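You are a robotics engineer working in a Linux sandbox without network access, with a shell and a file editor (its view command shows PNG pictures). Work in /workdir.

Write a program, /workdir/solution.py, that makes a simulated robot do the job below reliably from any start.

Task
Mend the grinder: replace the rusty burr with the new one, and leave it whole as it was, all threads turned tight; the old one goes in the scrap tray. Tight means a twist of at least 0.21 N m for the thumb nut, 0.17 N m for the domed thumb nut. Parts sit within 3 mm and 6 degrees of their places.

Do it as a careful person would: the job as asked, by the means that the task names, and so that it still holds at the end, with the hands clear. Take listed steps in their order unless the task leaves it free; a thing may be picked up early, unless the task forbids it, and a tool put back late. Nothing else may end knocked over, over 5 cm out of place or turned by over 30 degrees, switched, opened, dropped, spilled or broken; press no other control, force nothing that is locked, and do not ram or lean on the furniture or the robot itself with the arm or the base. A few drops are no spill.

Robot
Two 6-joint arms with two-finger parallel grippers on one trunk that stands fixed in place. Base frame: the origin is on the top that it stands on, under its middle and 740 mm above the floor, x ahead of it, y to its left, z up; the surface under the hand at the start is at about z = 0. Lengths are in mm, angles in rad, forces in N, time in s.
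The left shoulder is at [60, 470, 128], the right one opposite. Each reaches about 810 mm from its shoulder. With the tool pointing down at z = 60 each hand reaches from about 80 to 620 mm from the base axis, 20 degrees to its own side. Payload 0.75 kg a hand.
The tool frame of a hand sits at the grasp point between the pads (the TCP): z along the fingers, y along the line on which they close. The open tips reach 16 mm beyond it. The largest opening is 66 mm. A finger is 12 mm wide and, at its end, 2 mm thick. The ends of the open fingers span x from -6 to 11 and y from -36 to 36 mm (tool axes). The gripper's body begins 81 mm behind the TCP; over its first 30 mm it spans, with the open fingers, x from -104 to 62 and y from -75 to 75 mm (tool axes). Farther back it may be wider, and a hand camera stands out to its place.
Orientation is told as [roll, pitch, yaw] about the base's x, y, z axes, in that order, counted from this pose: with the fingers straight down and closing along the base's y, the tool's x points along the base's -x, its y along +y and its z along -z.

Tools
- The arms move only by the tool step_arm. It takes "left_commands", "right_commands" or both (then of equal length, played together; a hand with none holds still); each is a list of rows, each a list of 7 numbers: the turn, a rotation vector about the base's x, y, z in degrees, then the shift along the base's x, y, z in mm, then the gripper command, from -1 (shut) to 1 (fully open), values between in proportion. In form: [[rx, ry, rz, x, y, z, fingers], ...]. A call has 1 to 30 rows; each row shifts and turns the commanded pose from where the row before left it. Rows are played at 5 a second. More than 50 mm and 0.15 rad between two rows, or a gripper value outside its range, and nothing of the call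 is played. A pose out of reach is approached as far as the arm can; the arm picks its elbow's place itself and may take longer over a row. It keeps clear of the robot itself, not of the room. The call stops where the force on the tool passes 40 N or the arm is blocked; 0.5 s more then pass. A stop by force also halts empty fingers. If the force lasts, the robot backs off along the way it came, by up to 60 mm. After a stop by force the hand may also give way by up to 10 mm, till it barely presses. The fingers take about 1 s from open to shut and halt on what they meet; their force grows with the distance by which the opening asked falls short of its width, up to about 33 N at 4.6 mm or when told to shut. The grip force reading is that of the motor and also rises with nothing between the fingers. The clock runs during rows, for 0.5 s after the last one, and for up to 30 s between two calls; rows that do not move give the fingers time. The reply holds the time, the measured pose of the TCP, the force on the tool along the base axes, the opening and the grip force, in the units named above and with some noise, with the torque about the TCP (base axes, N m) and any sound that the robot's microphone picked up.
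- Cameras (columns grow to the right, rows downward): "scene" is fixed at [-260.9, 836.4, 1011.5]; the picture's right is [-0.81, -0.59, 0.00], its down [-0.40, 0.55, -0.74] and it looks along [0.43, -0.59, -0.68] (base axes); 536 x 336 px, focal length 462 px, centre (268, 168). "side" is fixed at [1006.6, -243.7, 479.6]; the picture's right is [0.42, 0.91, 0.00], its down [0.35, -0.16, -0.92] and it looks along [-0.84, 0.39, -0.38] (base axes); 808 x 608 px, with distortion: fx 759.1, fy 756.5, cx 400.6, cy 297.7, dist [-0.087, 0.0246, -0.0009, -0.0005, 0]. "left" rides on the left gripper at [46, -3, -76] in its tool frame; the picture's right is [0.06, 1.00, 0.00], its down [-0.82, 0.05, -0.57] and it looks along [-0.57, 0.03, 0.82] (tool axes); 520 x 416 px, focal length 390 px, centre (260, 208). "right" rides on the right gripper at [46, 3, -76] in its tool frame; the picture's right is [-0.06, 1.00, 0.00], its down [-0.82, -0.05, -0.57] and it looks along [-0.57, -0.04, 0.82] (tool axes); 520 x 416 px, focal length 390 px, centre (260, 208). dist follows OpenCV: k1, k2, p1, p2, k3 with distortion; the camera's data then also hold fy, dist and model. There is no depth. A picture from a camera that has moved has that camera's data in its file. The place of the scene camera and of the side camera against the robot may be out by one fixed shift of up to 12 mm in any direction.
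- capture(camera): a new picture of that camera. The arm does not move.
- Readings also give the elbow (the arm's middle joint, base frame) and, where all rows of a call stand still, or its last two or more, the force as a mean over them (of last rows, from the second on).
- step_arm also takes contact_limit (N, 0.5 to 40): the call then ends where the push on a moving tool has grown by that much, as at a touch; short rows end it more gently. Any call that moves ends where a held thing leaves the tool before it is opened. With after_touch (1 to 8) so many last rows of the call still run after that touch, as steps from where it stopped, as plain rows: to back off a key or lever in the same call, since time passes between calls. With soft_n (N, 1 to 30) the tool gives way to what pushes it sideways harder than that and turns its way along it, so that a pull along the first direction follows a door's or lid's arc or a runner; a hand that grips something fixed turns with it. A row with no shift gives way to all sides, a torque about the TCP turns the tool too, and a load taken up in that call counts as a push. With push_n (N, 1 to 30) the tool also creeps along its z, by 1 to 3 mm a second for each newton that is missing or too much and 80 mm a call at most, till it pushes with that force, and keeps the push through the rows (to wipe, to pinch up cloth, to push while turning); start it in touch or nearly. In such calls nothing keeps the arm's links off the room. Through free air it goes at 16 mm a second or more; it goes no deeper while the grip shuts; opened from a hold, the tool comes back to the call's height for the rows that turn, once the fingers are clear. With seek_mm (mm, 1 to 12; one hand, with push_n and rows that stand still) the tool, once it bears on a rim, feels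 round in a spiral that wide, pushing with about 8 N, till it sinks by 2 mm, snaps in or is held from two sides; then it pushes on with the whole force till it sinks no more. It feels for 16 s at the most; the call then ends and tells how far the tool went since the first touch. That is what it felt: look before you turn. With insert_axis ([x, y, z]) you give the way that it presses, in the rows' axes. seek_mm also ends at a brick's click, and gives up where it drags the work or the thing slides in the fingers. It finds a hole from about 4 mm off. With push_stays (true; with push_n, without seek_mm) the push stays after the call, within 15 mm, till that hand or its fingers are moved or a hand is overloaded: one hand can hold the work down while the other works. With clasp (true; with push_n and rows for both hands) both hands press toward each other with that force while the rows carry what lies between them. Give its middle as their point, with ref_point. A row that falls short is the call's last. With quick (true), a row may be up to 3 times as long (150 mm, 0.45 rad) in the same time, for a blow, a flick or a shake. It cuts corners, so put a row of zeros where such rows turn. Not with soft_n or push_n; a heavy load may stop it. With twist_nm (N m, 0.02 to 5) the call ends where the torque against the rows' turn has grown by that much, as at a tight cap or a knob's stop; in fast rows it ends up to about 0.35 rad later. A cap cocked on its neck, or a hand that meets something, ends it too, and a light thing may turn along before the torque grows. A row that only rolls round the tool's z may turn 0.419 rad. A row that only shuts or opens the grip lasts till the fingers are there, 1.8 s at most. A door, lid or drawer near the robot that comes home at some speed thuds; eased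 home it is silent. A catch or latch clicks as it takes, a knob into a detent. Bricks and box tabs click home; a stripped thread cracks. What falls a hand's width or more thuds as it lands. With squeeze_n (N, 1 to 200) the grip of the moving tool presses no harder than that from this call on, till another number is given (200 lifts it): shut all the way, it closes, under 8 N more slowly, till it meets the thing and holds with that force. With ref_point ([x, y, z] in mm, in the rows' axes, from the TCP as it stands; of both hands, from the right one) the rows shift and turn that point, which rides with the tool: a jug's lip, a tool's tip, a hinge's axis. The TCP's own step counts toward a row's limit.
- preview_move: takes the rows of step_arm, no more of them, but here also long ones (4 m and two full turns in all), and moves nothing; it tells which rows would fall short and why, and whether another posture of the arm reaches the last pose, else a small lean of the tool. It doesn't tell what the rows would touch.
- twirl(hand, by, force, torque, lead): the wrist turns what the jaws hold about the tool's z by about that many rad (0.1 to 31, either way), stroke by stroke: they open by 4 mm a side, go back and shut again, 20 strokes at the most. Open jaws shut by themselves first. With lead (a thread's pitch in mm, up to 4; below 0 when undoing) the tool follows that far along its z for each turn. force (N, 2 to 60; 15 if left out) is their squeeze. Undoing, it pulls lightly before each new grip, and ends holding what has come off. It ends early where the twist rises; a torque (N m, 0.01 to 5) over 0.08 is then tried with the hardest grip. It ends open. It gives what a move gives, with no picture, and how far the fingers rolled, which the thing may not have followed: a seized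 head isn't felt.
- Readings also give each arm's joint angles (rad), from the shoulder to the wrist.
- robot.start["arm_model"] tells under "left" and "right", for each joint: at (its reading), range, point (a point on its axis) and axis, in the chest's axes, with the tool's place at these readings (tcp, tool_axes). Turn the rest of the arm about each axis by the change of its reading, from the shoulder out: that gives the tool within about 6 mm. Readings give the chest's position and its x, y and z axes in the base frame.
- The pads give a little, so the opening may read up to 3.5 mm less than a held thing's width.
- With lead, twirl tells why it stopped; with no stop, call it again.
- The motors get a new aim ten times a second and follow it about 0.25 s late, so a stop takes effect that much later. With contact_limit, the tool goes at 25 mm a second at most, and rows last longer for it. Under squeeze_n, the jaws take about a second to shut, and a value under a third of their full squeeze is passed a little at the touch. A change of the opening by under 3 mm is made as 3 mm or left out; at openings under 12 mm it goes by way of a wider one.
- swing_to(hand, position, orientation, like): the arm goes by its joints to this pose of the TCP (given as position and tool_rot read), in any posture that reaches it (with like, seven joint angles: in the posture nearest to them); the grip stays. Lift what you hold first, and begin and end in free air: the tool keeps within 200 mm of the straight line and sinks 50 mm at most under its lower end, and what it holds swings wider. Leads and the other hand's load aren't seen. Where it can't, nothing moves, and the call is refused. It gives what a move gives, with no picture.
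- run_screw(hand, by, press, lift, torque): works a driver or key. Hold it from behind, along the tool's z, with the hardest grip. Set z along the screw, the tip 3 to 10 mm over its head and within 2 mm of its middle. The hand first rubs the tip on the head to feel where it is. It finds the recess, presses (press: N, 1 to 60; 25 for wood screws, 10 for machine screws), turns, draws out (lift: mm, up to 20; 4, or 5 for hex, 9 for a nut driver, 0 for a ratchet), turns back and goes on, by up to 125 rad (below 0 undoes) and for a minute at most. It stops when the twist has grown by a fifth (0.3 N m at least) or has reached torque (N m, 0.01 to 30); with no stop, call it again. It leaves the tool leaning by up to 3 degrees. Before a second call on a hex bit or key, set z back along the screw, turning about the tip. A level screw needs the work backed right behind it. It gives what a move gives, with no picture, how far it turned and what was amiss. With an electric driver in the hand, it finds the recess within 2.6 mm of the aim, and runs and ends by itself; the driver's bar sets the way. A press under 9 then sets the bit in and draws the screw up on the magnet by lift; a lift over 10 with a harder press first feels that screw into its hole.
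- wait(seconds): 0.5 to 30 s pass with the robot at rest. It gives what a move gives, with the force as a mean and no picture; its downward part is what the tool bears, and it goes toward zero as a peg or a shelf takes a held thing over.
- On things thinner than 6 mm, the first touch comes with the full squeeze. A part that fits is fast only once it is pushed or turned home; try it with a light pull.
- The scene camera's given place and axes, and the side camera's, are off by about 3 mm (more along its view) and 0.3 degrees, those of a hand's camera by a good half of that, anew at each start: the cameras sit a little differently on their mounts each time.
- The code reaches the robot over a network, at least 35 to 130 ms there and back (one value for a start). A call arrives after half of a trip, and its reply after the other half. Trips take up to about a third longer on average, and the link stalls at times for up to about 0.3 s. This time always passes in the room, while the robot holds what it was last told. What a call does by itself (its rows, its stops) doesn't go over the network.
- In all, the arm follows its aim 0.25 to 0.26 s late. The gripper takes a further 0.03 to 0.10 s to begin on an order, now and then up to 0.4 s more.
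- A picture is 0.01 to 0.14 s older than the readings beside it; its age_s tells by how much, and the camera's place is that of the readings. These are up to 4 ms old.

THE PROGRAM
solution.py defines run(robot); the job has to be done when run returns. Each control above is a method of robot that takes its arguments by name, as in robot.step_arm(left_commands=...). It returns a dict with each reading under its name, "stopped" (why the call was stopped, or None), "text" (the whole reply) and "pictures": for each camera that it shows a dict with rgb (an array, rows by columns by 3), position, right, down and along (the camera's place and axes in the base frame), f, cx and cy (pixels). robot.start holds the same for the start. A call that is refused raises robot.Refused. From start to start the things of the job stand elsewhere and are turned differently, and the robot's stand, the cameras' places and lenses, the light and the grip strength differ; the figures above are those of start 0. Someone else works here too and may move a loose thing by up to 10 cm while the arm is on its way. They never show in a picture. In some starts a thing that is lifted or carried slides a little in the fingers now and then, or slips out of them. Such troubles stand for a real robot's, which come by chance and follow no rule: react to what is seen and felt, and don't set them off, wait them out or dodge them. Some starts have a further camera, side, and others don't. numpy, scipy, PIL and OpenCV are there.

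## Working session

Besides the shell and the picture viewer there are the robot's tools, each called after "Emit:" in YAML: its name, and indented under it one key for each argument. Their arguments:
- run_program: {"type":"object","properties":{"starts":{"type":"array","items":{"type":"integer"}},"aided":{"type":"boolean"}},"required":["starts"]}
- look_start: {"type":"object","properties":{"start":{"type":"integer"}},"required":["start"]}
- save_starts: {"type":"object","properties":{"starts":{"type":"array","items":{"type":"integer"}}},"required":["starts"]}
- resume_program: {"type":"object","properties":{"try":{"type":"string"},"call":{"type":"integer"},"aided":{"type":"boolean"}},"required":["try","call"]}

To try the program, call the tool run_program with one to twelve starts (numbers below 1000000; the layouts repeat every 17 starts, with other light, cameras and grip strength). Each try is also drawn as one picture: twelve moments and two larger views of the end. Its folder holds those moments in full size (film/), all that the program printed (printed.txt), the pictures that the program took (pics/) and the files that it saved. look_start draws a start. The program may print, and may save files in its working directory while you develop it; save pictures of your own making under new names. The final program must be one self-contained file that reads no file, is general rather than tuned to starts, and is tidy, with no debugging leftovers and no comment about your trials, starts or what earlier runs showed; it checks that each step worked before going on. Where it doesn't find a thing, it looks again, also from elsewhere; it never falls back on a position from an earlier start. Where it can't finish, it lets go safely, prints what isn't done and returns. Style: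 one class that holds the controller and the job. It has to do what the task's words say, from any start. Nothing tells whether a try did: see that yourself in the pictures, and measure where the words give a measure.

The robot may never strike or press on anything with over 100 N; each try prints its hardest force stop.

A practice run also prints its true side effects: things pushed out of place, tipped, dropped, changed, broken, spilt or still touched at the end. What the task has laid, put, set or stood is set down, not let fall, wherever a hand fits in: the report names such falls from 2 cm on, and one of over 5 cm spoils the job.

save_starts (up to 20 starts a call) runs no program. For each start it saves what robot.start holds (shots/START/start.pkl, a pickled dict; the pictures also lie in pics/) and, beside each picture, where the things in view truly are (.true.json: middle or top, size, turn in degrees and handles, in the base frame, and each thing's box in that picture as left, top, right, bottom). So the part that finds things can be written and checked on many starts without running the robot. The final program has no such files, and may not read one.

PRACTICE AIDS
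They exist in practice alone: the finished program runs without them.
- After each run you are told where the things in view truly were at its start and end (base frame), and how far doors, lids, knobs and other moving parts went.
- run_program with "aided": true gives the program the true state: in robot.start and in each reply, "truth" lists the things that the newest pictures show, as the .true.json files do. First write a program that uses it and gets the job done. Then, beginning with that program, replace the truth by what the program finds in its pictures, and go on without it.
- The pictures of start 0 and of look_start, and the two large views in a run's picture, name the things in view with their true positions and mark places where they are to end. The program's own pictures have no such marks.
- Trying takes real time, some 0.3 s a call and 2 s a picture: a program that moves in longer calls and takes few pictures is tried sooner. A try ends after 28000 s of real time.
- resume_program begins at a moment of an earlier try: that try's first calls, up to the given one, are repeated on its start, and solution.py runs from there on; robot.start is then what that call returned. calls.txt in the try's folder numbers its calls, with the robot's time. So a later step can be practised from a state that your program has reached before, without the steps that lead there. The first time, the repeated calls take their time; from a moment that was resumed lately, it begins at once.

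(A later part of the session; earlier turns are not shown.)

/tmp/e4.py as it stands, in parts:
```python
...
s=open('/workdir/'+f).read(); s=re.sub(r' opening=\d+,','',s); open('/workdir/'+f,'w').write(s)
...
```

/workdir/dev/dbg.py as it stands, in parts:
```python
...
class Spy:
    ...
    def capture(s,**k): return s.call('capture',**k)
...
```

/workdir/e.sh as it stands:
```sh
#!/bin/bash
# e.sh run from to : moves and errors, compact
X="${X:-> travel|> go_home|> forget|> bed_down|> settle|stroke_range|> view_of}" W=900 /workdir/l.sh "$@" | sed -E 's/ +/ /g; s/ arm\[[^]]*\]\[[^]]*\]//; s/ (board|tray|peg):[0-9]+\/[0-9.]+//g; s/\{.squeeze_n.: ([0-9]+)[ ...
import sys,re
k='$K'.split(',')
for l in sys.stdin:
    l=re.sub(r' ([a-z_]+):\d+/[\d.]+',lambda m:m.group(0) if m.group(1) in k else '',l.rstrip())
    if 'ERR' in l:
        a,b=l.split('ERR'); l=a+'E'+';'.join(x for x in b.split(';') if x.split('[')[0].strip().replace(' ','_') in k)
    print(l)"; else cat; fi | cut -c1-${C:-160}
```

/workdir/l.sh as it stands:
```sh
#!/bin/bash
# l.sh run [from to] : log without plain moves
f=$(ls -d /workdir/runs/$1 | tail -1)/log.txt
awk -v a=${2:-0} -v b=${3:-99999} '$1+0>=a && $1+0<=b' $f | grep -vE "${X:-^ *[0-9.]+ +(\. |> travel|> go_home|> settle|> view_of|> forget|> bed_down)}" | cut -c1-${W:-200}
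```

```bash
cd /workdir && cat p9_job.py
```

```text
    # ------------------------------------------------------------------------ picking up and setting down

    def square_in(self, hand, name):
        return abs(self.width(hand) - PARTS[name].shape.width) < 3.5

    def gripping(self, hand, name):
        """Whether the shut fingers have a part between them, and not just its pin."""
        return self.arms[hand].opening == 0 and (self.square_in(hand, name) if self.on_pin(name) else self.width(hand) > 5)

    def watch(self, hand, name):
        """Look, and make sure that a part is still there: in the fingers, or where it was."""
        view, on, lost = self.look(hand, name), self.things[name].on, None
        if on == hand:
            if not self.gripping(hand, name):
                raise Setback(f"the {name} has left the fingers")
        elif on == "body" and self.missing(view, on):
            lost = on
        elif self.missing(view, name, PARTS[name].shape.proof - 0.15 if on != "body" else 0.25 * (name in self.handled)):
            lost = name
        if lost:
            self.forget(lost)
            raise Setback(f"the {lost} isn't where it was")
        return view

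    def approach(self, hand, name, tool, rise):
        """Bring the open fingers down round a part; tool() gives the pose, from where the part is seen by then."""
        planned, top = self.middle(name), max(rise + 12, 45)
        self.arms[hand].wide = span(PARTS[name].shape, inverse(self.where(name)) @ tool())[1]
        self.travel(hand, self.within_reach(hand, raised(tool(), top)), self.arms[hand].wide)
        for up in [up for up in (60, 30, 14, 0) if up < top - 8]:
            self.watch(hand, name)
            if apart(self.middle(name), planned) > 12:
                raise Setback(f"the {name} has been moved")
            self.move(hand, self.within_reach(hand, raised(tool(), up)))
        self.watch(hand, name)
        self.settle(hand, tool())

    def grip(self, hand, name, squeeze=FULL_SQUEEZE):
        self.play(hand, opening=0, rest=1, squeeze_n=squeeze)
        self.handled.add(name)
        if not self.gripping(hand, name):
            self.forget(name)
            raise Setback(f"the fingers have missed the {name}")

    def hold(self, hand, name, pose):
        """From now on a part moves with the hand, at this pose in the tool's frame."""
        self.enter(name, hand, pose, slip(pose, 1) + spread(0.5, 1, 1, 0.5))
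        self.arms[hand].taken = pose

    def take(self, hand, name, grip):
        self.approach(hand, name, lambda: self.where(name) @ grip, self.rise(name))
        self.grip(hand, name)
        self.hold(hand, name, inverse(self.where(hand)) @ self.where(name))
        self.lift(hand, name)

    def lift(self, hand, name):
        """Raise a held part straight up, along its pin if it is on one, till it is free."""
        start, on_pin, hitches = self.where(hand), self.on_pin(name), 0
        top = start[2, 3] + self.rise(name)
        for count in range(1, 30):
            here = self.where(hand)[:3, 3]
            if here[2] > top - 3:
                self.watch(hand, name)
                return
            sideways = self.seat(name)[:3, 3] - self.where(name)[:3, 3] if on_pin else start[:3, 3] - here
            up = min(12 if on_pin else 25, top + 2 - here[2])
            self.glide(hand, frame(start[:3, :3], here + (*sideways[:2], up)), pace=5)
            hitch = self.where(hand)[2, 3] - here[2] < 0.3 * up
            hitches += hitch
            if hitches > 4:
                break
            if on_pin and (hitch or count % 3 == 0):
                self.watch(hand, name)
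        self.sink(hand, lambda above: raised(start, above), 0)
        self.let_go(hand, name, "body" if on_pin else None)
        raise Setback(f"the {name} sticks")

    def sink(self, hand, tool, until):
        """Go down to tool(until) in short steps; returns False if something bears the load sooner."""
        above = self.where(hand)[2, 3] - tool(0)[2, 3]
        heights = np.linspace(above, until, int(abs(above - until) / 7.5) + 2)[1:]
        return all(self.land(hand, tool(height)) for height in heights)

    def let_go(self, hand, name, on):
        """Open the fingers round a part that something else bears now, and go up clear of it; a tilted one settles anew."""
        self.hand_over(name, on, spread(1.5, 1.5, 3, 2))
        self.bed_down(name)
        if tilt_of(self.where(name)) > 0.2 and not self.on_pin(name):
            self.forget(name)
        self.ease(hand, self.arms[hand].wide)
        start = self.where(hand)
        for up in (16, max(self.rise(name) + 12, 45)):
            self.move(hand, self.within_reach(hand, raised(start, up)), pace=4 + up / 8)
            if self.things[name].known:
                self.watch(hand, name)
        self.locate(name)

    def set_down(self, hand, name, target):
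        """Carry a held part to a target, which target() describes, and stand it there."""
        for _ in range(ATTEMPTS):
            there = target()
            found = self.placement(hand, name, inverse(self.things[name].pose), there, self.obstacles(name))
            if not found:
                raise Setback(f"there is no place for the {name}")

            def tool(above):
                return raised(found.pose, above) @ inverse(self.things[name].pose)

            self.travel(hand, self.within_reach(hand, tool(60 if there.on else 30)))
            if not there.on:
                break
            before = self.where(there.on)[:3, 3]
            if self.missing(self.look(hand, there.on), there.on):
                self.forget(there.on)
                self.locate(there.on)
            elif apart(self.where(there.on)[:3, 3], before) < 5:
                break
        self.watch(hand, name)
        self.move(hand, tool(5))
        self.sink(hand, tool, -16)
        self.let_go(hand, name, there.on)

    def bring(self, name, target):
        """Pick a part up so that it can go to the target, righting it or passing it on first if need be."""
        for _ in range(ATTEMPTS):
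            self.locate(name)
            plan = self.plan(name, target())
            if plan:
                self.take(plan[0], name, plan[1])
                return plan[0]
            halfway, (hand, grip) = self.detour(name, target().places[0, :3, 3])
            self.take(hand, name, grip)
            self.set_down(hand, name, halfway)
        raise Setback(f"no grip brings the {name} to its place")

    def check_grip(self, hand, name):
        """Look at a held part; if it has slid or swung far in the fingers, it has to be taken anew."""
        view = self.watch(hand, name)
        change = self.things[name].pose @ inverse(self.arms[hand].taken)
        slid = np.linalg.norm(carry(change, PAD * UP) - PAD * UP)
        if slid > (4.5 if PARTS[name].tight else 7) or tilt_of(change) > 0.25 or not self.square_in(hand, name):
            raise Setback(f"the {name} has shifted in the fingers")
        return view

    def hover(self, hand, name, tool, height):
        """Bring a held part exactly over its seat; tool(height) gives the pose for a height above that."""
        for _ in range(4):
            self.move(hand, self.within_reach(hand, tool(height)))
            self.check_grip(hand, name)
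            if self.is_at(hand, self.within_reach(hand, tool(height)), 0.9, 4):
                return

    def line_up(self, hand, name, tool):
        """Bring a held part just over its pin."""
        top, planned = self.pin_height(name), self.seat(name)[:3, 3]
        if not self.is_at(hand, tool(top + 10), 5, 12):
            self.travel(hand, self.within_reach(hand, tool(top + 22)))
        if self.missing(self.check_grip(hand, name), "body") or apart(self.seat(name)[:3, 3], planned) > 12:
            self.forget("body")
            raise Setback("the grinder has been moved")
        self.move(hand, self.within_reach(hand, tool(top + 12)))
        self.check_grip(hand, name)
        self.hover(hand, name, tool, top + 4.5)

    def insert(self, hand, name):
        """Lower a held part over its pin until it rests, feeling round where it catches on a ledge."""
        part = PARTS[name]
        found = self.placement(hand, name, inverse(self.things[name].pose), self.its_seat(name), self.obstacles(name))
        if not found:
            raise Setback(f"the {name} sits badly in the fingers")
        yaw, offset = yaw_of(inverse(self.seat(name)) @ found.pose), np.zeros(3)

        def tool(height):
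            place = frame(place=(*offset[:2], height)) @ self.seat(name) @ upright(0, 0, 0, yaw + offset[2])
            return place @ inverse(self.things[name].pose)

        steps = np.diff(FEELERS, axis=0) @ turn(-yaw_of(tool(0)) * UP)
        feelers = {ledge: iter(steps) for ledge in (self.pin_height(name), *part.ledges, 0)}
        self.line_up(hand, name, tool)
        lowest = self.above_seat(name)
        while True:
            ledge = next((ledge for ledge in feelers if ledge < lowest + min(1.5, ledge / 3)), 0)
            self.land(hand, tool(max(lowest - 10, ledge - 6)))
            self.check_grip(hand, name)
            above = self.above_seat(name)
            if above < -4 or lowest - 1.5 < above < part.seated:
                return
            if above < lowest - 1.5:
                lowest = above
                if above < min(part.ledges) - 2:
                    offset[:2] += 0.8 * gap(tool(above), self.where(hand))[:2]
                continue
            step = next(feelers[ledge], None)
            if step is None:
                raise Setback(f"the {name} won't go down")
            offset += step
            self.glide(hand, self.within_reach(hand, tool(above + 4)))

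    # ------------------------------------------------------------------------ threads

    def on_axis(self, hand, name, twist):
        """The tool pose for turning a nut, at this twist of the wrist."""
        seat = self.seat(name)[:3, 3]
        pads = seat + (PARTS[name].shape.pad + np.clip(self.above_seat(name), 1, 7)) * UP
        return self.within_reach(hand, upright(*pads, self.azimuth(hand, seat) + twist) @ frame(TOOL_DOWN, PAD * UP))

    def lean_at(self, hand, name):
        """How far the hand has to lean to reach a nut."""
        return np.pi - tilt_of(self.on_axis(hand, name, 0))

    def stroke_range(self, hand, name, tool=None, half=WIDEST_TWIST):
        """The least and the greatest twist of the widest stroke that has room round a nut; a leaning hand turns less."""
        width, cloud, runs = PARTS[name].shape.width, self.obstacles(name), [[]]
        for twist in np.linspace(-WIDEST_TWIST, WIDEST_TWIST, 64):
            if self.has_room(tool(twist) if tool else self.on_axis(hand, name, twist), cloud, width, width + GAPE, 2.5):
                runs[-1].append(twist)
            else:
                runs.append([])
        run = max(runs, key=lambda run: len(run) - 2 * abs(np.mean(run or [0])))
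        if len(run) < 6:
            raise Setback(f"there is no room to turn the {name}")
        if self.lean_at(hand, name) > 0.035:
            half = min(half, np.arcsin(min(0.09 / self.lean_at(hand, name), 0.93)))
        middle = np.clip(0, min(run[0] + half, np.mean(run)), max(run[-1] - half, np.mean(run)))
        return max(run[0], middle - half), min(run[-1], middle + half)

    def twist(self, hand, name):
        return wrap(yaw_of(self.where(hand)) - self.azimuth(hand, self.seat(name)[:3, 3]))

    def ready_stroke(self, hand, name, twist):
        """Open the fingers, roll back to this twist, and return to the nut's axis; a stroke may drag the grinder."""
        self.roll(hand, twist - self.twist(hand, name), PARTS[name].shape.width + GAPE)
        self.doubt("body", spread(1.2, 0, 0, 0.8))
        self.watch(hand, name)
        if not self.is_at(hand, self.on_axis(hand, name, twist), 1.3, 3):
            self.settle(hand, self.on_axis(hand, name, twist))

    def stroke(self, hand, name, by, **options):
        """Turn the gripped nut, which climbs or sinks with that; returns whether a rise in twist ended it."""
        before = self.twist(hand, name)
        stopped = self.roll(hand, by, **options)
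        lead = (self.twist(hand, name) - before) / (2 * np.pi) * THREAD_PITCH
        above = self.above_seat(name)
        self.things[name].pose = raised(self.things[name].pose, np.clip(above + lead, 0, THREAD_LENGTH) - above)
        self.doubt(name, spread(z=0.05 + abs(lead) / 3))
        return stopped

    def comes_free(self, hand):
        """Pull lightly on the gripped nut; returns whether it has come up."""
        start = self.where(hand)
        if all(self.glide(hand, self.within_reach(hand, raised(start, up))) > -lag for up, lag in ((5.5, 3), (14, 7))):
            return True
        self.glide(hand, start)
        return False

    def unscrew(self, name):
        """Turn a nut off its thread and lift it; returns the hand that holds it."""
        hand = self.nearer_hand(self.seat(name)[:3, 3])
        low, high = self.stroke_range(hand, name)
        self.approach(hand, name, partial(self.on_axis, hand, name, low), 25)
        next_pull = (THREAD_LENGTH - (self.above_seat(name) if name in self.handled else 0)) / THREAD_PITCH
        for turns in np.arange(high - low, 2 * np.pi * MOST_TURNS, high - low) / (2 * np.pi):
            self.grip(hand, name)
            self.stroke(hand, name, high - low)
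            if turns > next_pull:
                pose, next_pull = inverse(self.where(hand)) @ self.where(name), turns + 0.2
                if self.comes_free(hand):
                    self.hold(hand, name, pose)
                    self.watch(hand, name)
                    return hand
                self.doubt("body", spread(1.5, 0, 0, 1))
            self.ready_stroke(hand, name, low)
        raise Setback(f"the {name} doesn't come off")

    def catch_thread(self, hand, name):
        """Set a held nut on its stud and turn it, pressing lightly, till a pull no longer lifts it."""
        offset, leaning = FEELERS[0], tilt_of(self.things[name].pose) < np.radians(176.5)

        def tool(height, twist):
            seat, grip = self.seat(name)[:3, 3] + (*offset[:2], height), inverse(self.things[name].pose)
            return self.within_reach(hand, upright(*seat, self.azimuth(hand, seat) + twist - yaw_of(grip)) @ grip, seat)

        low, high = self.stroke_range(hand, name, partial(tool, THREAD_LENGTH), 0.9 if leaning else WIDEST_TWIST)
        twists = np.linspace(high, low, int((high - low) / 0.38) + 2)
        press = 0.032 * apart(self.seat(name)[:3, 3], self.arms[hand].shoulder)
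        for offset in FEELERS[:7]:
            self.line_up(hand, name, partial(tool, twist=high))
            self.sink(hand, partial(tool, twist=high), self.pin_height(name) - 7)
            rest = self.above_seat(name)
            self.glide(hand, *[tool(rest - press, twist) for twist in twists], tool(rest - 2, low))
            if not self.comes_free(hand):
                self.enter(name, "body", raised(PARTS[name].seat, THREAD_LENGTH), spread(0.4, 0.7, 1, 0.2))
                return
        raise Setback(f"the {name} doesn't catch its thread")

    def screw_on(self, hand, name):
        """Run a nut that is on its stud down the thread, and tighten it."""
        low, high = self.stroke_range(hand, name)
        if not self.is_at(hand, self.on_axis(hand, name, self.twist(hand, name)), 5, 8):
            self.approach(hand, name, partial(self.on_axis, hand, name, high), 25)
        for _ in range(int(2 * np.pi * MOST_TURNS / (high - low))):
            self.ready_stroke(hand, name, high)
            self.grip(hand, name, SLIPPING_TWIST / PARTS[name].shape.grip_lever)
            stopped = self.stroke(hand, name, low - high, step=0.3 if self.above_seat(name) > 2.5 else 0.15, twist_nm=RUNNING_TWIST)
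            if (stopped or self.above_seat(name) < 0.1) and self.tighten(hand, name, high):
                return
        raise Setback(f"the {name} doesn't come tight")

    def tighten(self, hand, name, high):
        """Draw a nut up with the hardest grip till the twist is enough; returns False if it still runs freely."""
        for attempt in range(4):
            self.ready_stroke(hand, name, high - 0.15 * attempt)
            self.grip(hand, name)
            readings = [0, 0]
            for count in range(24):
                self.stroke(hand, name, -0.03)
                readings.append(self.reply[hand + "_wrist_torque"][2])
                twist = np.mean(readings[-3:])
                if twist > RUNNING_TWIST and self.above_seat(name) > 3.5:
                    self.back_off(hand)
                    self.unscrew(name)
                    raise Setback(f"the {name} has jammed on its thread")
                if twist > PARTS[name].tight + TWIST_MARGIN * (1 - attempt / 6):
                    self.tightened.add(name)
                    self.ease(hand)
                    return True
                if count > 10 and twist < 0.8 * RUNNING_TWIST:
                    return False
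        raise Setback(f"the fingers slip on the {name} before it is tight")

    # ------------------------------------------------------------------------ the job

    def survey(self):
        self.locate("body", (330, 0))
        if not self.things["board"].known:
            for side in (0, 0.7):
                self.view_of(self.middle("hopper"), 240, side, self.other(self.nearer_hand(self.middle("body"))))
            self.find_board()
        left, right = carry(self.where("board"), [(-230, -60, 0), (230, 0, 0)])
        self.locate("new burr", left)
        self.keep_off = [carry(self.where("new burr"), SHAPES["peg"].cloud)]
        if not self.things["peg"].known:
            self.search("peg", left, within=90, rounds=1)
        self.locate("tray", right)

    def take_off(self, name):
        """Take a part off the grinder and stand it on the board."""
        self.locate("body")
        self.locate(name)
        aside = partial(self.aside, name)
        if PARTS[name].tight and self.on_pin(name):
            self.set_down(self.unscrew(name), name, aside)
        elif tilt_of(self.where(name)) > 0.2 or apart(self.middle(name), self.where("body")[:3, 3]) < 115:
            self.set_down(self.bring(name, aside), name, aside)

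    def scrap(self, name):
        for thing in ("body", "tray", name):
            self.locate(thing)
        if not self.in_tray(name):
            self.set_down(self.bring(name, self.the_tray), name, self.the_tray)
        if not self.in_tray(name):
            raise Setback(f"the {name} isn't in the tray")

    def misfit(self, name):
        """Whether a part is seen to be off its seat; the crank droops till its nut is tight."""
        miss, period = gap(self.seat(name), self.where(name)), PARTS[name].shape.period
        askew = abs(wrap(yaw_of(self.where(name)) - yaw_of(self.seat(name)), period)) if period else 0
        droop = np.radians(7) if name == "crank" and "domed nut" not in self.tightened else 0
        return np.hypot(*miss[:2]) > 2.5 or miss[2] > PARTS[name].seated + 0.3 or max(tilt_of(self.where(name)) - droop, askew) > np.radians(6)

    def seat_it(self, name):
        """From now on a part is taken to be on its seat."""
        yaw = yaw_of(inverse(self.seat(name)) @ self.where(name))
        self.enter(name, "body", PARTS[name].seat @ upright(0, 0, 0, yaw), spread(0.4, 0.2, 0.3, 0.5))

    def put_on(self, name):
        """Put a part back on its seat."""
        self.locate("body")
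        self.locate(name)
        if not self.on_pin(name) or self.misfit(name):
            hand = self.bring(name, partial(self.its_seat, name))
            self.insert(hand, name)
            self.let_go(hand, name, "body")
        if self.misfit(name):
            raise Setback(f"the {name} isn't on its seat")
        if name != "crank":
            self.seat_it(name)

    def fasten(self, name):
        """Put a nut back on its stud and turn it tight."""
        self.locate("body")
        self.locate(name)
        hand = self.nearer_hand(self.seat(name)[:3, 3])
        if not self.on_pin(name):
            hand = self.bring(name, partial(self.its_seat, name))
            self.catch_thread(hand, name)
        if name not in self.tightened:
            self.screw_on(hand, name)
        self.seat_it(name)
        self.back_off(hand)

    def check(self):
        """Look the mended grinder and the tray over once more."""
        self.doubt("crank", spread(0.5, 0.5, 4, 2))
        for side in (0.8, -0.8):
            self.view_of(self.middle("hopper"), 220, side)
        for name in ABOVE_THE_BURR:
            if self.misfit(name):
                print(f"The {name} seems to sit askew.")
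        view = self.view_of(self.middle("tray"), 220)
        for name in ("tray", "rusty burr"):
            if self.missing(view, name):
                self.forget(name)
        self.scrap("rusty burr")

    def back_off(self, hand):
        """Open the fingers and raise them above everything."""
        start = self.where(hand)
        self.ease(hand, self.arms[hand].wide)
        if start[2, 3] < 205:
            self.glide(hand, self.within_reach(hand, raised(start, 15)), pace=5)
            self.move(hand, self.within_reach(hand, raised(start, max(205 - start[2, 3], 30))), pace=20)

    def recover(self):
        """Get the hands empty and clear after a setback; what they still hold is stood on the board."""
        for hand in HANDS:
            name = self.held(hand)
            for action in (self.put_away, self.lower_away, self.back_off) if name or not self.arms[hand].idle else ():
                try:
                    action(hand)
                except (Setback, self.robot.Refused):
                    continue

    def put_away(self, hand):
        name = self.held(hand)
        if name and self.gripping(hand, name):
            self.lift(hand, name)
            stands = self.placement(hand, name, inverse(self.things[name].pose), self.aside(name), self.obstacles(name))
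            self.set_down(hand, name, partial(self.aside, name) if stands else self.as_it_lies(name))

    def lower_away(self, hand):
        """Give up what a hand is said to hold; if it is still in the fingers, it is first lowered till it rests."""
        name, start = self.held(hand), self.where(hand)
        if name:
            gripping = self.gripping(hand, name)
            self.forget(name)
            if gripping:
                self.sink(hand, lambda above: raised(start, above - start[2, 3]), 0)

    def attempt(self, text, step, *args):
        """Do one step of the job, trying again after a setback; returns whether it worked."""
        for _ in range(ATTEMPTS):
            try:
                step(*args)
                return True
            except (Setback, self.robot.Refused) as setback:
                print(f"Setback ({text}): {setback}")
                self.recover()
        return False

    def steps(self):
        return ([("find the things", self.survey)]
                + [(f"take off the {name}", self.take_off, name) for name in reversed(ABOVE_THE_BURR)]
                + [("put the rusty burr in the tray", self.scrap, "rusty burr")]
                + [(f"put on the {name}", self.fasten if PARTS[name].tight else self.put_on, name)
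                   for name in ("new burr", *ABOVE_THE_BURR)]
                + [("check the work", self.check)])

    def run(self):
        for hand in HANDS:
            self.find_fingers(hand)
            self.fix_aim(hand)
        steps = self.steps()
        while steps and self.attempt(*steps[0]):
            steps.pop(0)
        for hand in HANDS:
            self.attempt(f"withdraw the {hand} hand", self.go_home, hand)
        print("Not done: " + "; ".join(step[0] for step in steps) if steps else "The grinder is mended.")


def run(robot):
    GrinderRepair(robot).run()
```

```bash
cd /workdir && ls runs/019_start3 | head -20; ls runs/019_start3/pics | wc -l; sed -n 100,104p runs/019_start3/calls.txt | cut -c1-400; K=body,domed_nut C=210 ./e.sh 019_start3 150 262
```

```text
calls.txt
ckpt_00_2.6_167.9.pkl
ckpt_01_135.4_85.2.pkl
ckpt_02_354.9_-147.7.pkl
ckpt_03_406.6_-184.2.pkl
ckpt_04_625.9_-23.4.pkl
ckpt_05_788.2_-83.3.pkl
ckpt_06_856.0_-101.2.pkl
ckpt_07_924.9_-222.7.pkl
ckpt_08_1043.0_84.0.pkl
ckpt_09_1119.9_-47.2.pkl
ckpt_10_1196.2_-46.5.pkl
ckpt_11_1273.8_-47.3.pkl
ckpt_12_1448.0_-83.9.pkl
ckpt_13_1777.4_-16.4.pkl
ckpt_14_1837.6_-48.0.pkl
ckpt_15_2018.2_-50.9.pkl
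ckpt_16_2041.8_47.3.pkl
ckpt_17_2041.8_47.3.pkl
core_used.py
620
100 258.7 s step_arm
101 258.8 s capture
102 260.4 s step_arm
103 261.2 s step_arm
104 267.8 s step_arm
 150.1 . l43 [371.0 72.7 219.3] y150 l2 F[9.0 -12.5 6.3] T0.02 w35.0 miss[1.7 -1.1 -13.2][0.7 0.6 -0.1]
 150.1 #22 l body:122/0.88 domed_nut:67/0.90 E body[3.3 -0.6 0.0] y0.3; domed nut[3.3 -0.6 0.3] t0/0
 153.3 . l12 [369.3 72.2 215.8] y150 l0 F[11.3 -13.8 6.8] T0.01 w35.0 miss[0.0 -1.2 -1.7][0.3 0.0 0.1]
 153.3 #23 l body:113/0.91 domed_nut:69/0.85 E body[3.1 -0.6 0.0] y0.2; domed nut[3.2 -0.6 0.3] t0/0
 156.8 . l13 [367.4 72.9 203.2] y150 l0 F[5.3 -6.7 2.0] T0.02 w35.0 miss[-1.7 -0.5 1.7][0.0 -0.0 -0.1]
 156.8 #24 l body:113/0.92 domed_nut:76/0.86 E body[3.0 -0.6 0.0] y0.1; domed nut[3.1 -0.5 0.3] t0/0
 159.4 . l9 [368.8 73.1 189.0] y150 l0 F[3.5 -3.4 0.0] T-0.04 w35.0 miss[-0.2 -0.3 1.5][-0.0 -0.1 -0.0]
 159.4 #25 l body:112/0.89 domed_nut:85/0.82 E body[3.0 -0.5 0.0] y0.1; domed nut[3.1 -0.5 0.3] t0/0
 161.1 . l1 [368.3 74.0 188.9] y150 l0 F[-2.4 4.6 -1.3] T0.05 w24.1 sq200
 164.7 . l15 [368.9 74.2 189.8] y105 l0 F[-4.6 5.6 -2.4] T-0.06 w23.8
 168.5 . l15 [368.9 73.7 190.0] y152 l0 F[-3.2 4.2 -3.9] T-0.03 w34.7
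 168.5 #26 l body:111/0.90 domed_nut:84/0.88 E body[3.0 -0.8 0.0] y0.3; domed nut[3.1 -0.7 0.0] t0/0
 169.7 . l1 [368.5 73.9 190.3] y151 l0 F[-8.3 12.5 -6.4] T0.00 w23.8 sq200
 173.3 . l15 [368.8 73.9 191.1] y105 l0 F[0.6 -1.1 1.2] T-0.05 w23.8
 177.1 . l15 [368.3 73.9 191.0] y152 l0 F[-0.5 0.6 -1.7] T-0.01 w34.7
 177.1 #27 l body:112/0.90 domed_nut:84/0.80 E body[2.7 -0.7 0.0] y0.2; domed nut[2.9 -0.7 -0.2] t0/0
 178.3 . l1 [368.2 73.7 191.1] y151 l0 F[0.7 1.2 0.2] T0.00 w23.8 sq200
 182.1 . l15 [368.6 74.2 191.7] y106 l0 F[1.7 -3.3 0.4] T-0.06 w23.8
 185.8 . l15 [368.0 74.0 192.6] y152 l0 F[-1.3 2.5 -2.5] T0.02 w34.7
 185.8 #28 l body:111/0.89 domed_nut:84/0.84 E body[2.7 -0.5 0.0] y0.1; domed nut[2.8 -0.4 -0.3] t0/0
 188.3 . l8 [368.5 72.7 190.6] y150 l0 F[4.1 -5.7 1.4] T-0.02 w34.7 miss[-0.2 -0.9 1.8][-0.4 -0.3 -0.1]
 190.5 . l8 [366.7 73.8 190.1] y150 l0 F[-6.2 8.2 -6.3] T0.00 w34.7 miss[-2.0 0.2 1.3][0.0 0.1 -0.1]
 192.7 . l8 [368.3 74.2 193.6] y150 l0 F[-7.5 10.1 -6.1] T-0.01 w34.7 miss[-0.4 0.6 4.8][-0.1 -0.1 -0.0]
 194.8 . l8 [369.2 74.6 189.2] y150 l0 F[-0.9 1.9 -1.9] T-0.01 w34.7 miss[0.5 1.0 0.4][-0.2 -0.1 0.0]
 195.8 . l1 [368.4 73.8 189.2] y150 l0 F[-1.9 1.1 0.3] T-0.01 w23.6 sq200
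 199.4 . l15 [368.6 74.3 190.1] y105 l0 F[-5.0 7.7 -2.3] T-0.03 w23.6
 203.2 . l15 [368.3 73.8 188.9] y152 l0 F[-1.6 2.5 -1.0] T0.04 w34.6
 203.2 #29 l body:107/0.89 domed_nut:88/0.85 E body[2.6 -0.5 0.0] y-0.0; domed nut[2.8 -0.5 -0.6] t0/0
 204.5 . l1 [368.2 73.9 189.0] y152 l0 F[-2.6 5.8 -0.1] T-0.02 w23.8 sq200
 208.1 . l15 [368.6 74.3 189.6] y106 l0 F[-5.5 6.4 -3.7] T-0.08 w23.8
 212.0 . l15 [367.8 74.1 190.2] y151 l0 F[-1.0 2.0 -1.9] T0.01 w34.7
 212.0 #30 l body:108/0.89 domed_nut:88/0.88 E body[2.4 -0.4 0.0] y-0.1; domed nut[2.6 -0.3 -0.8] t0/0
 213.2 . l1 [367.9 74.1 190.3] y151 l0 F[1.7 -1.5 0.4] T0.04 w23.6 sq200
 216.8 . l15 [368.5 74.5 191.2] y105 l0 F[-2.8 3.1 -0.2] T-0.05 w23.8
 220.5 . l15 [368.7 73.1 190.7] y152 l0 F[5.2 -8.5 3.8] T0.06 w34.7
 220.5 #31 l body:108/0.88 domed_nut:88/0.83 E body[2.6 -0.2 0.0] y0.0; domed nut[2.7 -0.2 -0.9] t0/0
 221.8 . l1 [369.1 73.7 190.9] y151 l0 F[-7.6 10.1 -3.5] T-0.01 w23.5 sq200
 225.3 . l15 [368.7 73.5 191.5] y106 l0 F[2.6 -2.1 1.4] T0.00 w23.8
 225.3 > comes_free(left)
 228.3 . l12 [369.9 72.6 193.9] y106 l0 F[5.0 -6.9 0.1] T0.02 w23.8 miss[1.2 -0.9 -3.1][0.3 0.4 0.0]
 230.5 . l8 [369.7 72.9 191.5] y106 l1 F[2.8 -2.9 -1.4] T-0.05 w23.8 miss[1.0 -0.6 0.0][-0.5 -0.1 0.1]
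 230.5 < comes_free = False
 234.3 . l15 [369.1 73.8 192.8] y151 l0 F[6.5 -9.7 4.6] T0.05 w34.7
 234.3 #32 l body:107/0.90 domed_nut:87/0.86 E body[2.5 -0.1 0.0] y0.3; domed nut[2.6 -0.1 -0.2] t0/0
 235.5 . l1 [369.4 74.1 192.6] y151 l0 F[6.4 -7.2 4.4] T0.01 w23.8 sq200
 239.5 fix_aim [4.8 2.7 0.3] T0.06 ["left joints allow a turn about the tool's z of: [4.189, -1.745]", 'stopped in row 12 (left hand): the held thing left the tool; the commanded pose is now the measured one']
 239.5 . l15 [392.4 84.3 201.8] y21 l4 F[8.1 -4.5 -2.3] T0.01 w0.0
 239.5 !! SETBACK stopped in row 12 (left hand): the held thing left the tool; the commanded pose is now the measured one
 239.5 > recover()
 239.5 > put_away(left)
 239.5 > lower_away(left)
 239.5 > back_off(left)
 240.3 . l1 [397.2 88.1 202.1] y21 l4 F[2.9 3.4 -5.4] T0.01 w0.0
 241.6 . l1 [403.7 88.4 206.5] y22 l6 F[14.3 -7.3 1.2] T-0.07 w33.5
 245.2 . l15 [392.2 84.1 216.6] y21 l4 F[6.7 -7.3 3.9] T0.02 w35.0 miss[-0.2 -0.2 -0.2][0.1 0.0 0.1]
 248.2 . l12 [392.3 85.4 233.2] y21 l4 F[-7.6 9.9 -8.1] T-0.05 w35.0 miss[-0.1 1.1 1.4][-0.1 0.0 0.1]
 248.2 > unscrew(domed nut)
 248.2 > approach(left, domed nut, _, 25)
 258.7 . l46 [369.7 75.0 233.2] y151 l1 F[-3.2 3.2 -5.3] T-0.01 w35.0 miss[0.4 0.8 -3.7][0.3 0.3 0.1]
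 258.7 > follow(_, body)
 258.7 match body n=1 reach 4 0.3s: 0.09[371.1 73.1 92.0]
 258.7 match body n=11 reach 64 0.2s: 0.16[389.9 85.8 92.0] 0.13[390.5 85.4 92.0] 0.13[375.4 90.1 92.0]
 258.7 #33 l body:108/0.11 domed_nut:65/0.22
 258.7 !! SETBACK the body isn't where it was
 258.7 > recover()
 258.7 > put_away(left)
 258.7 > lower_away(left)
 258.7 > back_off(left)
 260.4 . l1 [370.0 74.6 232.8] y150 l1 F[10.0 -13.2 7.7] T0.06 w35.0
 261.2 . l1 [370.4 75.3 231.9] y151 l1 F[-2.4 2.5 -4.7] T-0.02 w35.0
 261.2 > search(body, [369.5 73.9 92.0])
```

```bash
cd /workdir && cat p5_arm.py
```

```text
# ---------------------------------------------------------------------------- the robot

HANDS = ("left", "right")
JOINTS = [0, 1, 3, 4, 5, 6]
# How far the tool hangs from its aim, as a shift and a turn, for an arm that points along x.
SAG = np.array([(-3.0, 0, -13), (0, 0.02, 0)])
# A swing of the joints' aims that dies away, in dead bands: it leaves no joint held off by its friction.
# A stretched arm needs the slow one.
TREMOR = (1.5, 1.5, -1.1, -1.1, 0.7, 0.7, 0)
SLOW_TREMOR = (0.8, 1.5, 1.5, 0.6, -0.3, -1.1, -1.1, -0.2, 0.7, 0.7, 0)
TREMOR_SENSE = np.array([1, -1, 1, -1, -1, 0])
FULL_SQUEEZE = 200
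ARM_LENGTH = 606.0
HAND_LENGTH = 200.0
LONGEST_STRETCH = 584.0
WIDEST_TWIST = 2.75
ATTEMPTS = 6
RUNNING_TWIST = 0.15
SLIPPING_TWIST = 0.25
TWIST_MARGIN = 0.08
# Offsets (ahead of the hand, to its side, yaw) to try in turn where a part catches on a ledge.
FEELERS = np.array([(0.85 * i ** 0.5 * np.cos(2.4 * i), 0.6 * i ** 0.5 * np.sin(2.4 * i), 0.03 * np.sin(1.9 * i)) for i in range(20)])


class Setback(Exception):
    """A step went wrong in a way that is worth another try."""


class GrinderRepair:
    """Controller of both arms, the model of the scene, and the job itself."""

    def __init__(self, robot):
        self.robot = robot
        self.reply = robot.start
        self.arms = {hand: self.describe_arm(hand) for hand in HANDS}
        self.things = {}
        self.covariance = np.zeros((0, 0))
        self.keep_off = []
        self.handled = set()
        self.tightened = set()
        for hand in HANDS:
            picture = robot.start["pictures"][hand]
            axes = Rotation.from_matrix(np.array([picture[k] for k in ("right", "down", "along")]).T).as_matrix()
            mount = inverse(self.reading(hand)) @ frame(axes, picture["position"])
            self.add(hand, make_shape())
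            self.add(hand + " camera", make_shape())
            self.add(hand + " fingers", make_shape(finger_edges(FULL_OPENING)))
            self.enter(hand, None, frame(), spread(3.5, 2.5, 2.5, 2.2))
            self.enter(hand + " camera", hand, mount, spread(2, 2, 0.2, 0.2))
            self.things[hand + " fingers"].on = hand
        for name in ("board", "peg", "tray", "body", *PARTS):
            self.add(name, PARTS[name].shape if name in PARTS else SHAPES[name])
        for name in ("rusty burr", *ABOVE_THE_BURR):
            self.enter(name, "body", PARTS[name].seat, spread(0.2, 0.1, 0, 0.2))
        self.forget("body")

    # ------------------------------------------------------------------------ kinematics

    def describe_arm(self, hand):
        model, chest = self.reply["arm_model"][hand], np.array(self.reply["chest position"])
        points = np.array(model["point"])[JOINTS] + chest
        axes = Rotation.from_matrix(np.array(model["tool_axes"]).T).as_matrix()
        return Record(angles=np.array(model["at"])[JOINTS], points=points, axes=unit(np.array(model["axis"])[JOINTS]),
                      shoulder=points[1], tool=frame(axes, model["tcp"] + chest), aim=None, sag=SAG.copy(), landings=0,
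                      opening=FULL_OPENING, wide=FULL_OPENING, last_look=self.reading(hand), taken=frame(), idle=False)

    def reading(self, hand):
        """The pose of the tool as the motors tell it."""
        axes = Rotation.from_euler("xyz", self.reply[hand + "_tool_rot"]).as_matrix() @ TOOL_DOWN
        return frame(axes, self.reply[hand + "_position"])

    def width(self, hand):
        return self.reply[hand + "_grip_width"]

    def forward(self, hand, angles):
        """Tool pose and Jacobian at these joint angles."""
        arm, pose, axes, points = self.arms[hand], frame(), [], []
        for point, axis, change in zip(arm.points, arm.axes, angles - arm.angles):
            axes.append(pose[:3, :3] @ axis)
            points.append(carry(pose, point))
            pose = pose @ swung(frame(), axis * change, point)
        pose = pose @ arm.tool
        return pose, np.vstack([np.cross(axes, pose[:3, 3] - points).T, np.transpose(axes)])

    def angles_after(self, hand, way):
        """The joint angles at the end of a way that begins near the present pose."""
        angles = np.array(self.reply[hand + "_joint angles"])[JOINTS]
        weights = np.repeat([1, HAND_LENGTH], 3)
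        for pose in [*way, *way[-1:] * 5]:
            now, jacobian = self.forward(hand, angles)
            scaled = jacobian * weights[:, None]
            angles = angles + np.linalg.solve(scaled.T @ scaled + 400 * np.eye(6), scaled.T @ (gap(now, pose) * weights))
        return angles

    def wrist(self, hand, poses):
        """From the shoulder to the wrist."""
        return poses[..., :3, 3] - HAND_LENGTH * poses[..., :3, 2] - self.arms[hand].shoulder

    def azimuth(self, hand, place):
        return bearing(np.asarray(place)[:2] - self.arms[hand].shoulder[:2])

    def nearer_hand(self, place):
        return min(HANDS, key=lambda hand: apart(place, self.arms[hand].shoulder))

    @staticmethod
    def other(hand):
        return HANDS[hand == "left"]

    def posture(self, hand, poses):
        """The arm's stretch, and the bend and twist of its wrist, at these true tool poses."""
        error = gap(frame(), self.things[hand].pose)
        error = error[:3] + np.cross(error[3:], HAND_LENGTH * UP)
        pointing, wrist = poses[..., :3, 2], self.wrist(hand, poses)
        out, up = apart(wrist, (0, 0)) - error[0], wrist[..., 2] - error[2]
        stretch, azimuth = np.hypot(out, up), np.arctan2(wrist[..., 1], wrist[..., 0])
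        forearm = np.arctan2(out, up) + np.arccos(np.minimum(stretch / ARM_LENGTH, 1))
        outward = pointing[..., 0] * np.cos(azimuth) + pointing[..., 1] * np.sin(azimuth)
        bend = np.arccos(np.clip(np.sin(forearm) * outward + np.cos(forearm) * pointing[..., 2], -1, 1))
        return Record(out=out, stretch=stretch, bend=bend, azimuth=azimuth, twist=wrap(yaw_of(poses) - azimuth))

    def leeway(self, hand):
        """How much of its reserve of reach and room a hand may use; it is kept for a load that shifts in the fingers."""
        return 1.0 if self.held(hand) else 0.0

    def strain(self, hand, poses):
        """How awkward these true tool poses are for the arm; infinite where it can't take them."""
        arm = self.posture(hand, poses)
        lean = np.degrees(np.arccos(np.clip(-poses[..., 2, 2], -1, 1)))
        cost = (np.maximum(arm.stretch - 540, 0) / 30) ** 2 + (arm.twist / 1.5) ** 2 + lean / 6 + 60 * np.abs(poses[..., 2, 1])
        more = self.leeway(hand)
        able = ((arm.out > 110) & (arm.stretch > 215) & (arm.stretch <= LONGEST_STRETCH + 10 * more) & (arm.bend < 2.1)
                & (arm.bend > 0.35 - 0.1 * more) & (np.abs(arm.twist) <= WIDEST_TWIST + 0.1 * more) & (lean < 56 + 6 * more)
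                & (np.abs(poses[..., 2, 1]) < 0.27 + 0.25 * more))
        return np.where(able, cost, np.inf)

    def within_reach(self, hand, pose, about=None):
        """The pose, leant outward about a point (the pads, if none is given) as far as the arm's length asks."""
        about = carry(pose, (0, 0, PAD)) if about is None else about
        step = np.radians(0.5) * heading(self.azimuth(hand, about) - np.pi / 2)
        for _ in range(80):
            arm = self.posture(hand, pose)
            if arm.stretch <= LONGEST_STRETCH + 10 * self.leeway(hand) and arm.bend < 2.1:
                break
            pose = swung(pose, step, about)
        return pose

    def arm_axes(self, hand, place):
        """The axes that turn with the arm about its shoulder; its error and its sag are counted in them."""
        return turn(self.azimuth(hand, place) * UP)

    def arm_error(self, hand, place):
        """How far the tool truly is from its reading, as a six-vector."""
        return (gap(frame(), self.things[hand].pose).reshape(2, 3) @ self.arm_axes(hand, place).T).ravel()

    def aim_for(self, hand, pose):
        """The aim at which the tool comes to rest at this true pose."""
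        reading = nudged(pose, -self.arm_error(hand, pose[:3, 3]))
        aim = nudged(reading, -(self.arms[hand].sag @ self.arm_axes(hand, pose[:3, 3]).T).ravel())
        wrist = self.wrist(hand, aim)
        return frame(place=min(ARM_LENGTH - 4 - np.linalg.norm(wrist), 0) * unit(wrist)) @ aim

    def tremor(self, hand, way):
        """The aims that shake the joints loose at the end of a way; the shoulder's friction grows with its load."""
        reach, angles = apart(way[-1][:3, 3], self.arms[hand].shoulder), self.angles_after(hand, way)
        dead_band = np.array([3, 5 + 0.031 * reach, 8, 3, 4.5, 4]) * 1e-3
        rest = self.forward(hand, angles)[0]
        sizes = SLOW_TREMOR if np.linalg.norm(self.wrist(hand, way[-1])) > 565 else TREMOR
        return [nudged(way[-1], gap(rest, self.forward(hand, angles + size * dead_band * TREMOR_SENSE)[0])) for size in sizes]

    # ------------------------------------------------------------------------ moving

    def fix_aim(self, hand):
        """Aim the arm at where it is; at the start and after a stop its aim is unknown."""
        arm, aim = self.arms[hand], self.aim_for(hand, self.where(hand))
        turned = Rotation.from_matrix(aim[:3, :3] @ TOOL_DOWN).as_euler("xyz")
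        try:
            self.reply = self.robot.swing_to(hand=hand, position=aim[:3, 3].tolist(), orientation=turned.tolist(),
                                             like=list(self.reply[hand + "_joint angles"]))
            arm.aim = aim
        except self.robot.Refused:
            arm.aim = self.reading(hand)

    def play(self, hand, poses=(), opening=None, rest=0, **options):
        """Lead the arm's aim through the poses, one a row; returns whether a rise in twist ended that."""
        arm = self.arms[hand]
        arm.opening, arm.idle = arm.opening if opening is None else opening, False
        grip = float(np.clip(2 * arm.opening / FULL_OPENING - 1, -1, 1))
        poses = [arm.aim, *poses]
        poses += poses[-1:] * rest
        for first in range(0, len(poses) - 1, 30):
            batch = poses[first:first + 31]
            steps = [gap(a, b) for a, b in zip(batch, batch[1:])]
            rows = [[*np.degrees(s[3:]).tolist(), *s[:3].tolist(), grip] for s in steps]
            self.reply = self.robot.step_arm(**{hand + "_commands": rows}, **options)
            stop = self.reply["stopped"] or next((key for key in self.reply if "out of reach" in key), None)
            if stop:
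                self.fix_aim(hand)
                if "twist_nm" in options and "torque" in stop:
                    return True
                raise Setback(stop)
            arm.aim = batch[-1]
        return False

    def path(self, hand, start, goal, pace, turning=0.14):
        """Poses along a straight line, turning the way that the wrist's range allows."""
        ends = self.posture(hand, np.array([start, goal]))
        swing = np.diff(ends.twist + ends.azimuth)[0]
        lean = turn_of(turn(-swing * UP) @ goal[:3, :3] @ start[:3, :3].T)
        shift = goal[:3, 3] - start[:3, 3]
        count = int(max(np.linalg.norm(shift) / pace, (abs(swing) + np.linalg.norm(lean)) / turning)) + 1
        return [frame(turn(s * swing * UP) @ turn(s * lean) @ start[:3, :3], start[:3, 3] + s * shift)
                for s in np.arange(1, count + 1) / count]

    def glide(self, hand, *goals, pace=8, opening=None):
        """Pass through these true tool poses and come to rest at the last; returns how far the tool stays above it."""
        way = [self.arms[hand].aim]
        for goal in goals:
            way += self.path(hand, way[-1], self.aim_for(hand, goal), pace)
        self.play(hand, way[1:] + self.tremor(hand, way), opening)
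        return gap(goals[-1], self.where(hand))[2]

    def learn_sag(self, hand, goal, share):
        self.arms[hand].sag += share * gap(goal, self.where(hand)).reshape(2, 3) @ self.arm_axes(hand, goal[:3, 3])

    def move(self, hand, *goals, pace=8, opening=None):
        """Glide through free air, and learn from where the tool ends how the arm sags there."""
        arm, far = self.arms[hand], max(np.linalg.norm(gap(self.where(hand), goal)[:3]) for goal in goals) > 50
        if self.glide(hand, *goals, pace=pace, opening=opening) > 8 and not far and self.reply[hand + "_force"][2] > 9:
            raise Setback("the hand has met something")
        arm.landings = 1 if far else min(arm.landings + 1, 3)
        self.learn_sag(hand, goals[-1], 1 / arm.landings)

    def land(self, hand, goal):
        """Glide a short way down; returns False if something holds the tool up."""
        lag = self.glide(hand, goal, pace=5)
        if lag < 4.5:
            self.learn_sag(hand, goal, 0.4)
        return lag < 3.5

    def is_at(self, hand, goal, level, height):
        miss = gap(self.where(hand), goal)
        return np.hypot(*miss[:2]) < level and abs(miss[2]) < height and np.hypot(*miss[3:5]) < 0.01 + 0.01 * level

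    def settle(self, hand, goal):
        """Bring the tool exactly to a true pose close by; with each try a little less exactly will do."""
        height = 1.5 if self.posture(hand, goal).stretch < 580 else 2.5
        for slack in np.linspace(1, 2, 12):
            if self.is_at(hand, goal, slack, height * slack):
                return
            self.move(hand, goal)
        raise Setback("the hand doesn't come to rest where it should")

    def ease(self, hand, opening=None):
        """Stay where the tool is and stop pressing; then open the fingers, if asked to."""
        self.play(hand, self.path(hand, self.arms[hand].aim, self.aim_for(hand, self.where(hand)), 20))
        if opening:
            self.play(hand, opening=opening, rest=1)

    def roll(self, hand, by, opening=None, step=0.4, **options):
        """Open or shut the fingers, then roll about the tool's axis; a positive angle undoes a nut."""
        aim, count = self.arms[hand].aim, int(abs(by) / step) + 1
        return self.play(hand, [aim @ upright(0, 0, 0, -by * i / count) for i in range(count + 1)], opening, **options)
```

```bash
cd /workdir && awk '$2>228 && $2<243' runs/019_start3/calls.txt; grep -h "fix_aim" runs/019_start*/log.txt | grep "left the tool" | cut -c1-60,100-190 | head -30; grep -B3 -A6 "left the tool" runs/019_start30/log.txt | grep -vE '^ *[0-9.]+ +>' | cut -c1-170 | head -60
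```

```text
88 228.3 s step_arm
89 230.5 s step_arm
90 234.3 s step_arm
91 234.3 s capture
92 235.5 s step_arm
93 238.8 s step_arm
94 239.5 s swing_to
95 240.3 s step_arm
96 241.6 s step_arm
 593.4   fix_aim [-0.8 -0.8 -0.1] T-0.03  ["left joints allo -2.618]", 'stopped in row 4 (left hand): the held thing left the tool; the commanded pose 
 663.4  fix_aim [0.0 0.1 0.0] T-0.01  ["left joints allow a 967]", 'stopped in row 8 (left hand): the held thing left the tool; the commanded pose is n
 635.1    fix_aim [0.8 -0.4 5.3] T-0.03  ["left joints allow2.269]", 'stopped in row 7 (left hand): the held thing left the tool; the commanded pose is
 627.8   fix_aim [-0.3 0.1 0.5] T0.01  ["left joints allow a.793]", 'heard: thud', 'stopped in row 12 (left hand): the held thing left the tool; the co
1670.9    fix_aim [-0.3 0.6 0.4] T-0.04  ["right joints allo-2.094]", 'stopped in row 5 (right hand): the held thing left the tool; the commanded pose 
 689.8    fix_aim [-0.0 0.1 0.0] T-0.02  ["left joints allow2.094]", 'stopped in row 10 (left hand): the held thing left the tool; the commanded pose i
 685.8  fix_aim [-0.0 -0.1 0.0] T-0.04  ["left joints allow 3.316]", 'stopped in row 8 (left hand): the held thing left the tool; the commanded pose is
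 239.5  fix_aim [4.8 2.7 0.3] T0.06  ["left joints allow a t45]", 'stopped in row 12 (left hand): the held thing left the tool; the commanded pose is n
 907.6  fix_aim [0.0 0.0 -0.1] T0.02  ["left joints allow a 618]", 'stopped in row 7 (left hand): the held thing left the tool; the commanded pose is n
2277.8    fix_aim [0.8 -2.9 8.6] T-0.01  ["left joints allow-2.967]", 'stopped in row 4 (left hand): the held thing left the tool; the commanded pose i
 901.4    . l8 [360.0 105.7 143.6] y-158 l0 F[2.5 -2.7 0.8] T0.03 w38.1  miss[-0.6 1.0 -0.8][-0.0 0.1 0.0]
 903.5    . l8 [360.7 104.8 143.1] y-158 l0 F[2.1 -3.7 0.6] T0.02 w38.1  miss[0.1 0.1 -1.3][0.0 0.3 0.1]
 904.5  . l1 [361.2 104.6 143.1] y-158 l0 F[4.3 -3.5 -0.4] T-0.01 w25.7 {'squeeze_n': 200.0} 
 907.6  fix_aim [0.0 0.0 -0.1] T0.02  ["left joints allow a turn about the tool's z of: [3.316, -2.618]", 'stopped in row 7 (left hand): the held thing left the tool; the
 907.6  . l13 [366.7 109.1 144.9] y-32 l1 F[8.6 -7.3 10.2] T0.01 w0.0 
 907.6  !! SETBACK stopped in row 7 (left hand): the held thing left the tool; the commanded pose is now the measured one
 908.4   . l1 [366.7 109.1 144.9] y-32 l1 F[9.3 -7.0 8.9] T-0.03 w0.0 
 914.8   . l1 [368.5 110.2 145.5] y-31 l2 F[2.7 -4.3 3.5] T0.36 w1.5 
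--
2274.7    #379 l arm[1.8 -0.9 3.1][-1.7 -0.6 0.4] board:24/0.86 first_nut:111/0.93  ERR first nut[1.8 -0.0 -0.7] t0/0
2277.8    fix_aim [0.8 -2.9 8.6] T-0.01  ["left joints allow a turn about the tool's z of: [2.967, -2.967]", 'stopped in row 4 (left hand): the held thing left the tool; 
2277.8    . l30 [236.8 -25.4 152.6] y-69 l1 F[-6.2 19.3 -6.4] T-0.01 w0.0 
2277.8    !! SETBACK stopped in row 4 (left hand): the held thing left the tool; the commanded pose is now the measured one
2278.5   . l1 [238.1 -28.4 161.8] y-68 l0 F[-6.6 21.0 -6.9] T0.02 w0.0 
```

```bash
cd /workdir && cat > solution.py <<'E'
import numpy as np, cv2
def show(r,tag):
    print(tag, r['text'][:900].replace('\n',' | '))
    for t in r.get('truth') or []:
        print('   ',{k:v for k,v in t.items() if k!='box'} if isinstance(t,dict) else t)
def run(robot):
    show(robot.start,'start')
    for cam in ('left','scene'):
        r=robot.capture(camera=cam)
        cv2.imwrite('x_%s.png'%cam,r['pictures'][cam]['rgb'][...,::-1])
    show(r,'cap')
E
grep -n "body\|grinder" runs/019_start3/printed.txt | head; sed -n 1,3p runs/019_start3/calls.txt
```

```text
2:Setback (take off the domed nut): the body isn't where it was
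3:The grinder is mended.
1 0.9 s swing_to
2 1.9 s swing_to
3 2.6 s step_arm
```

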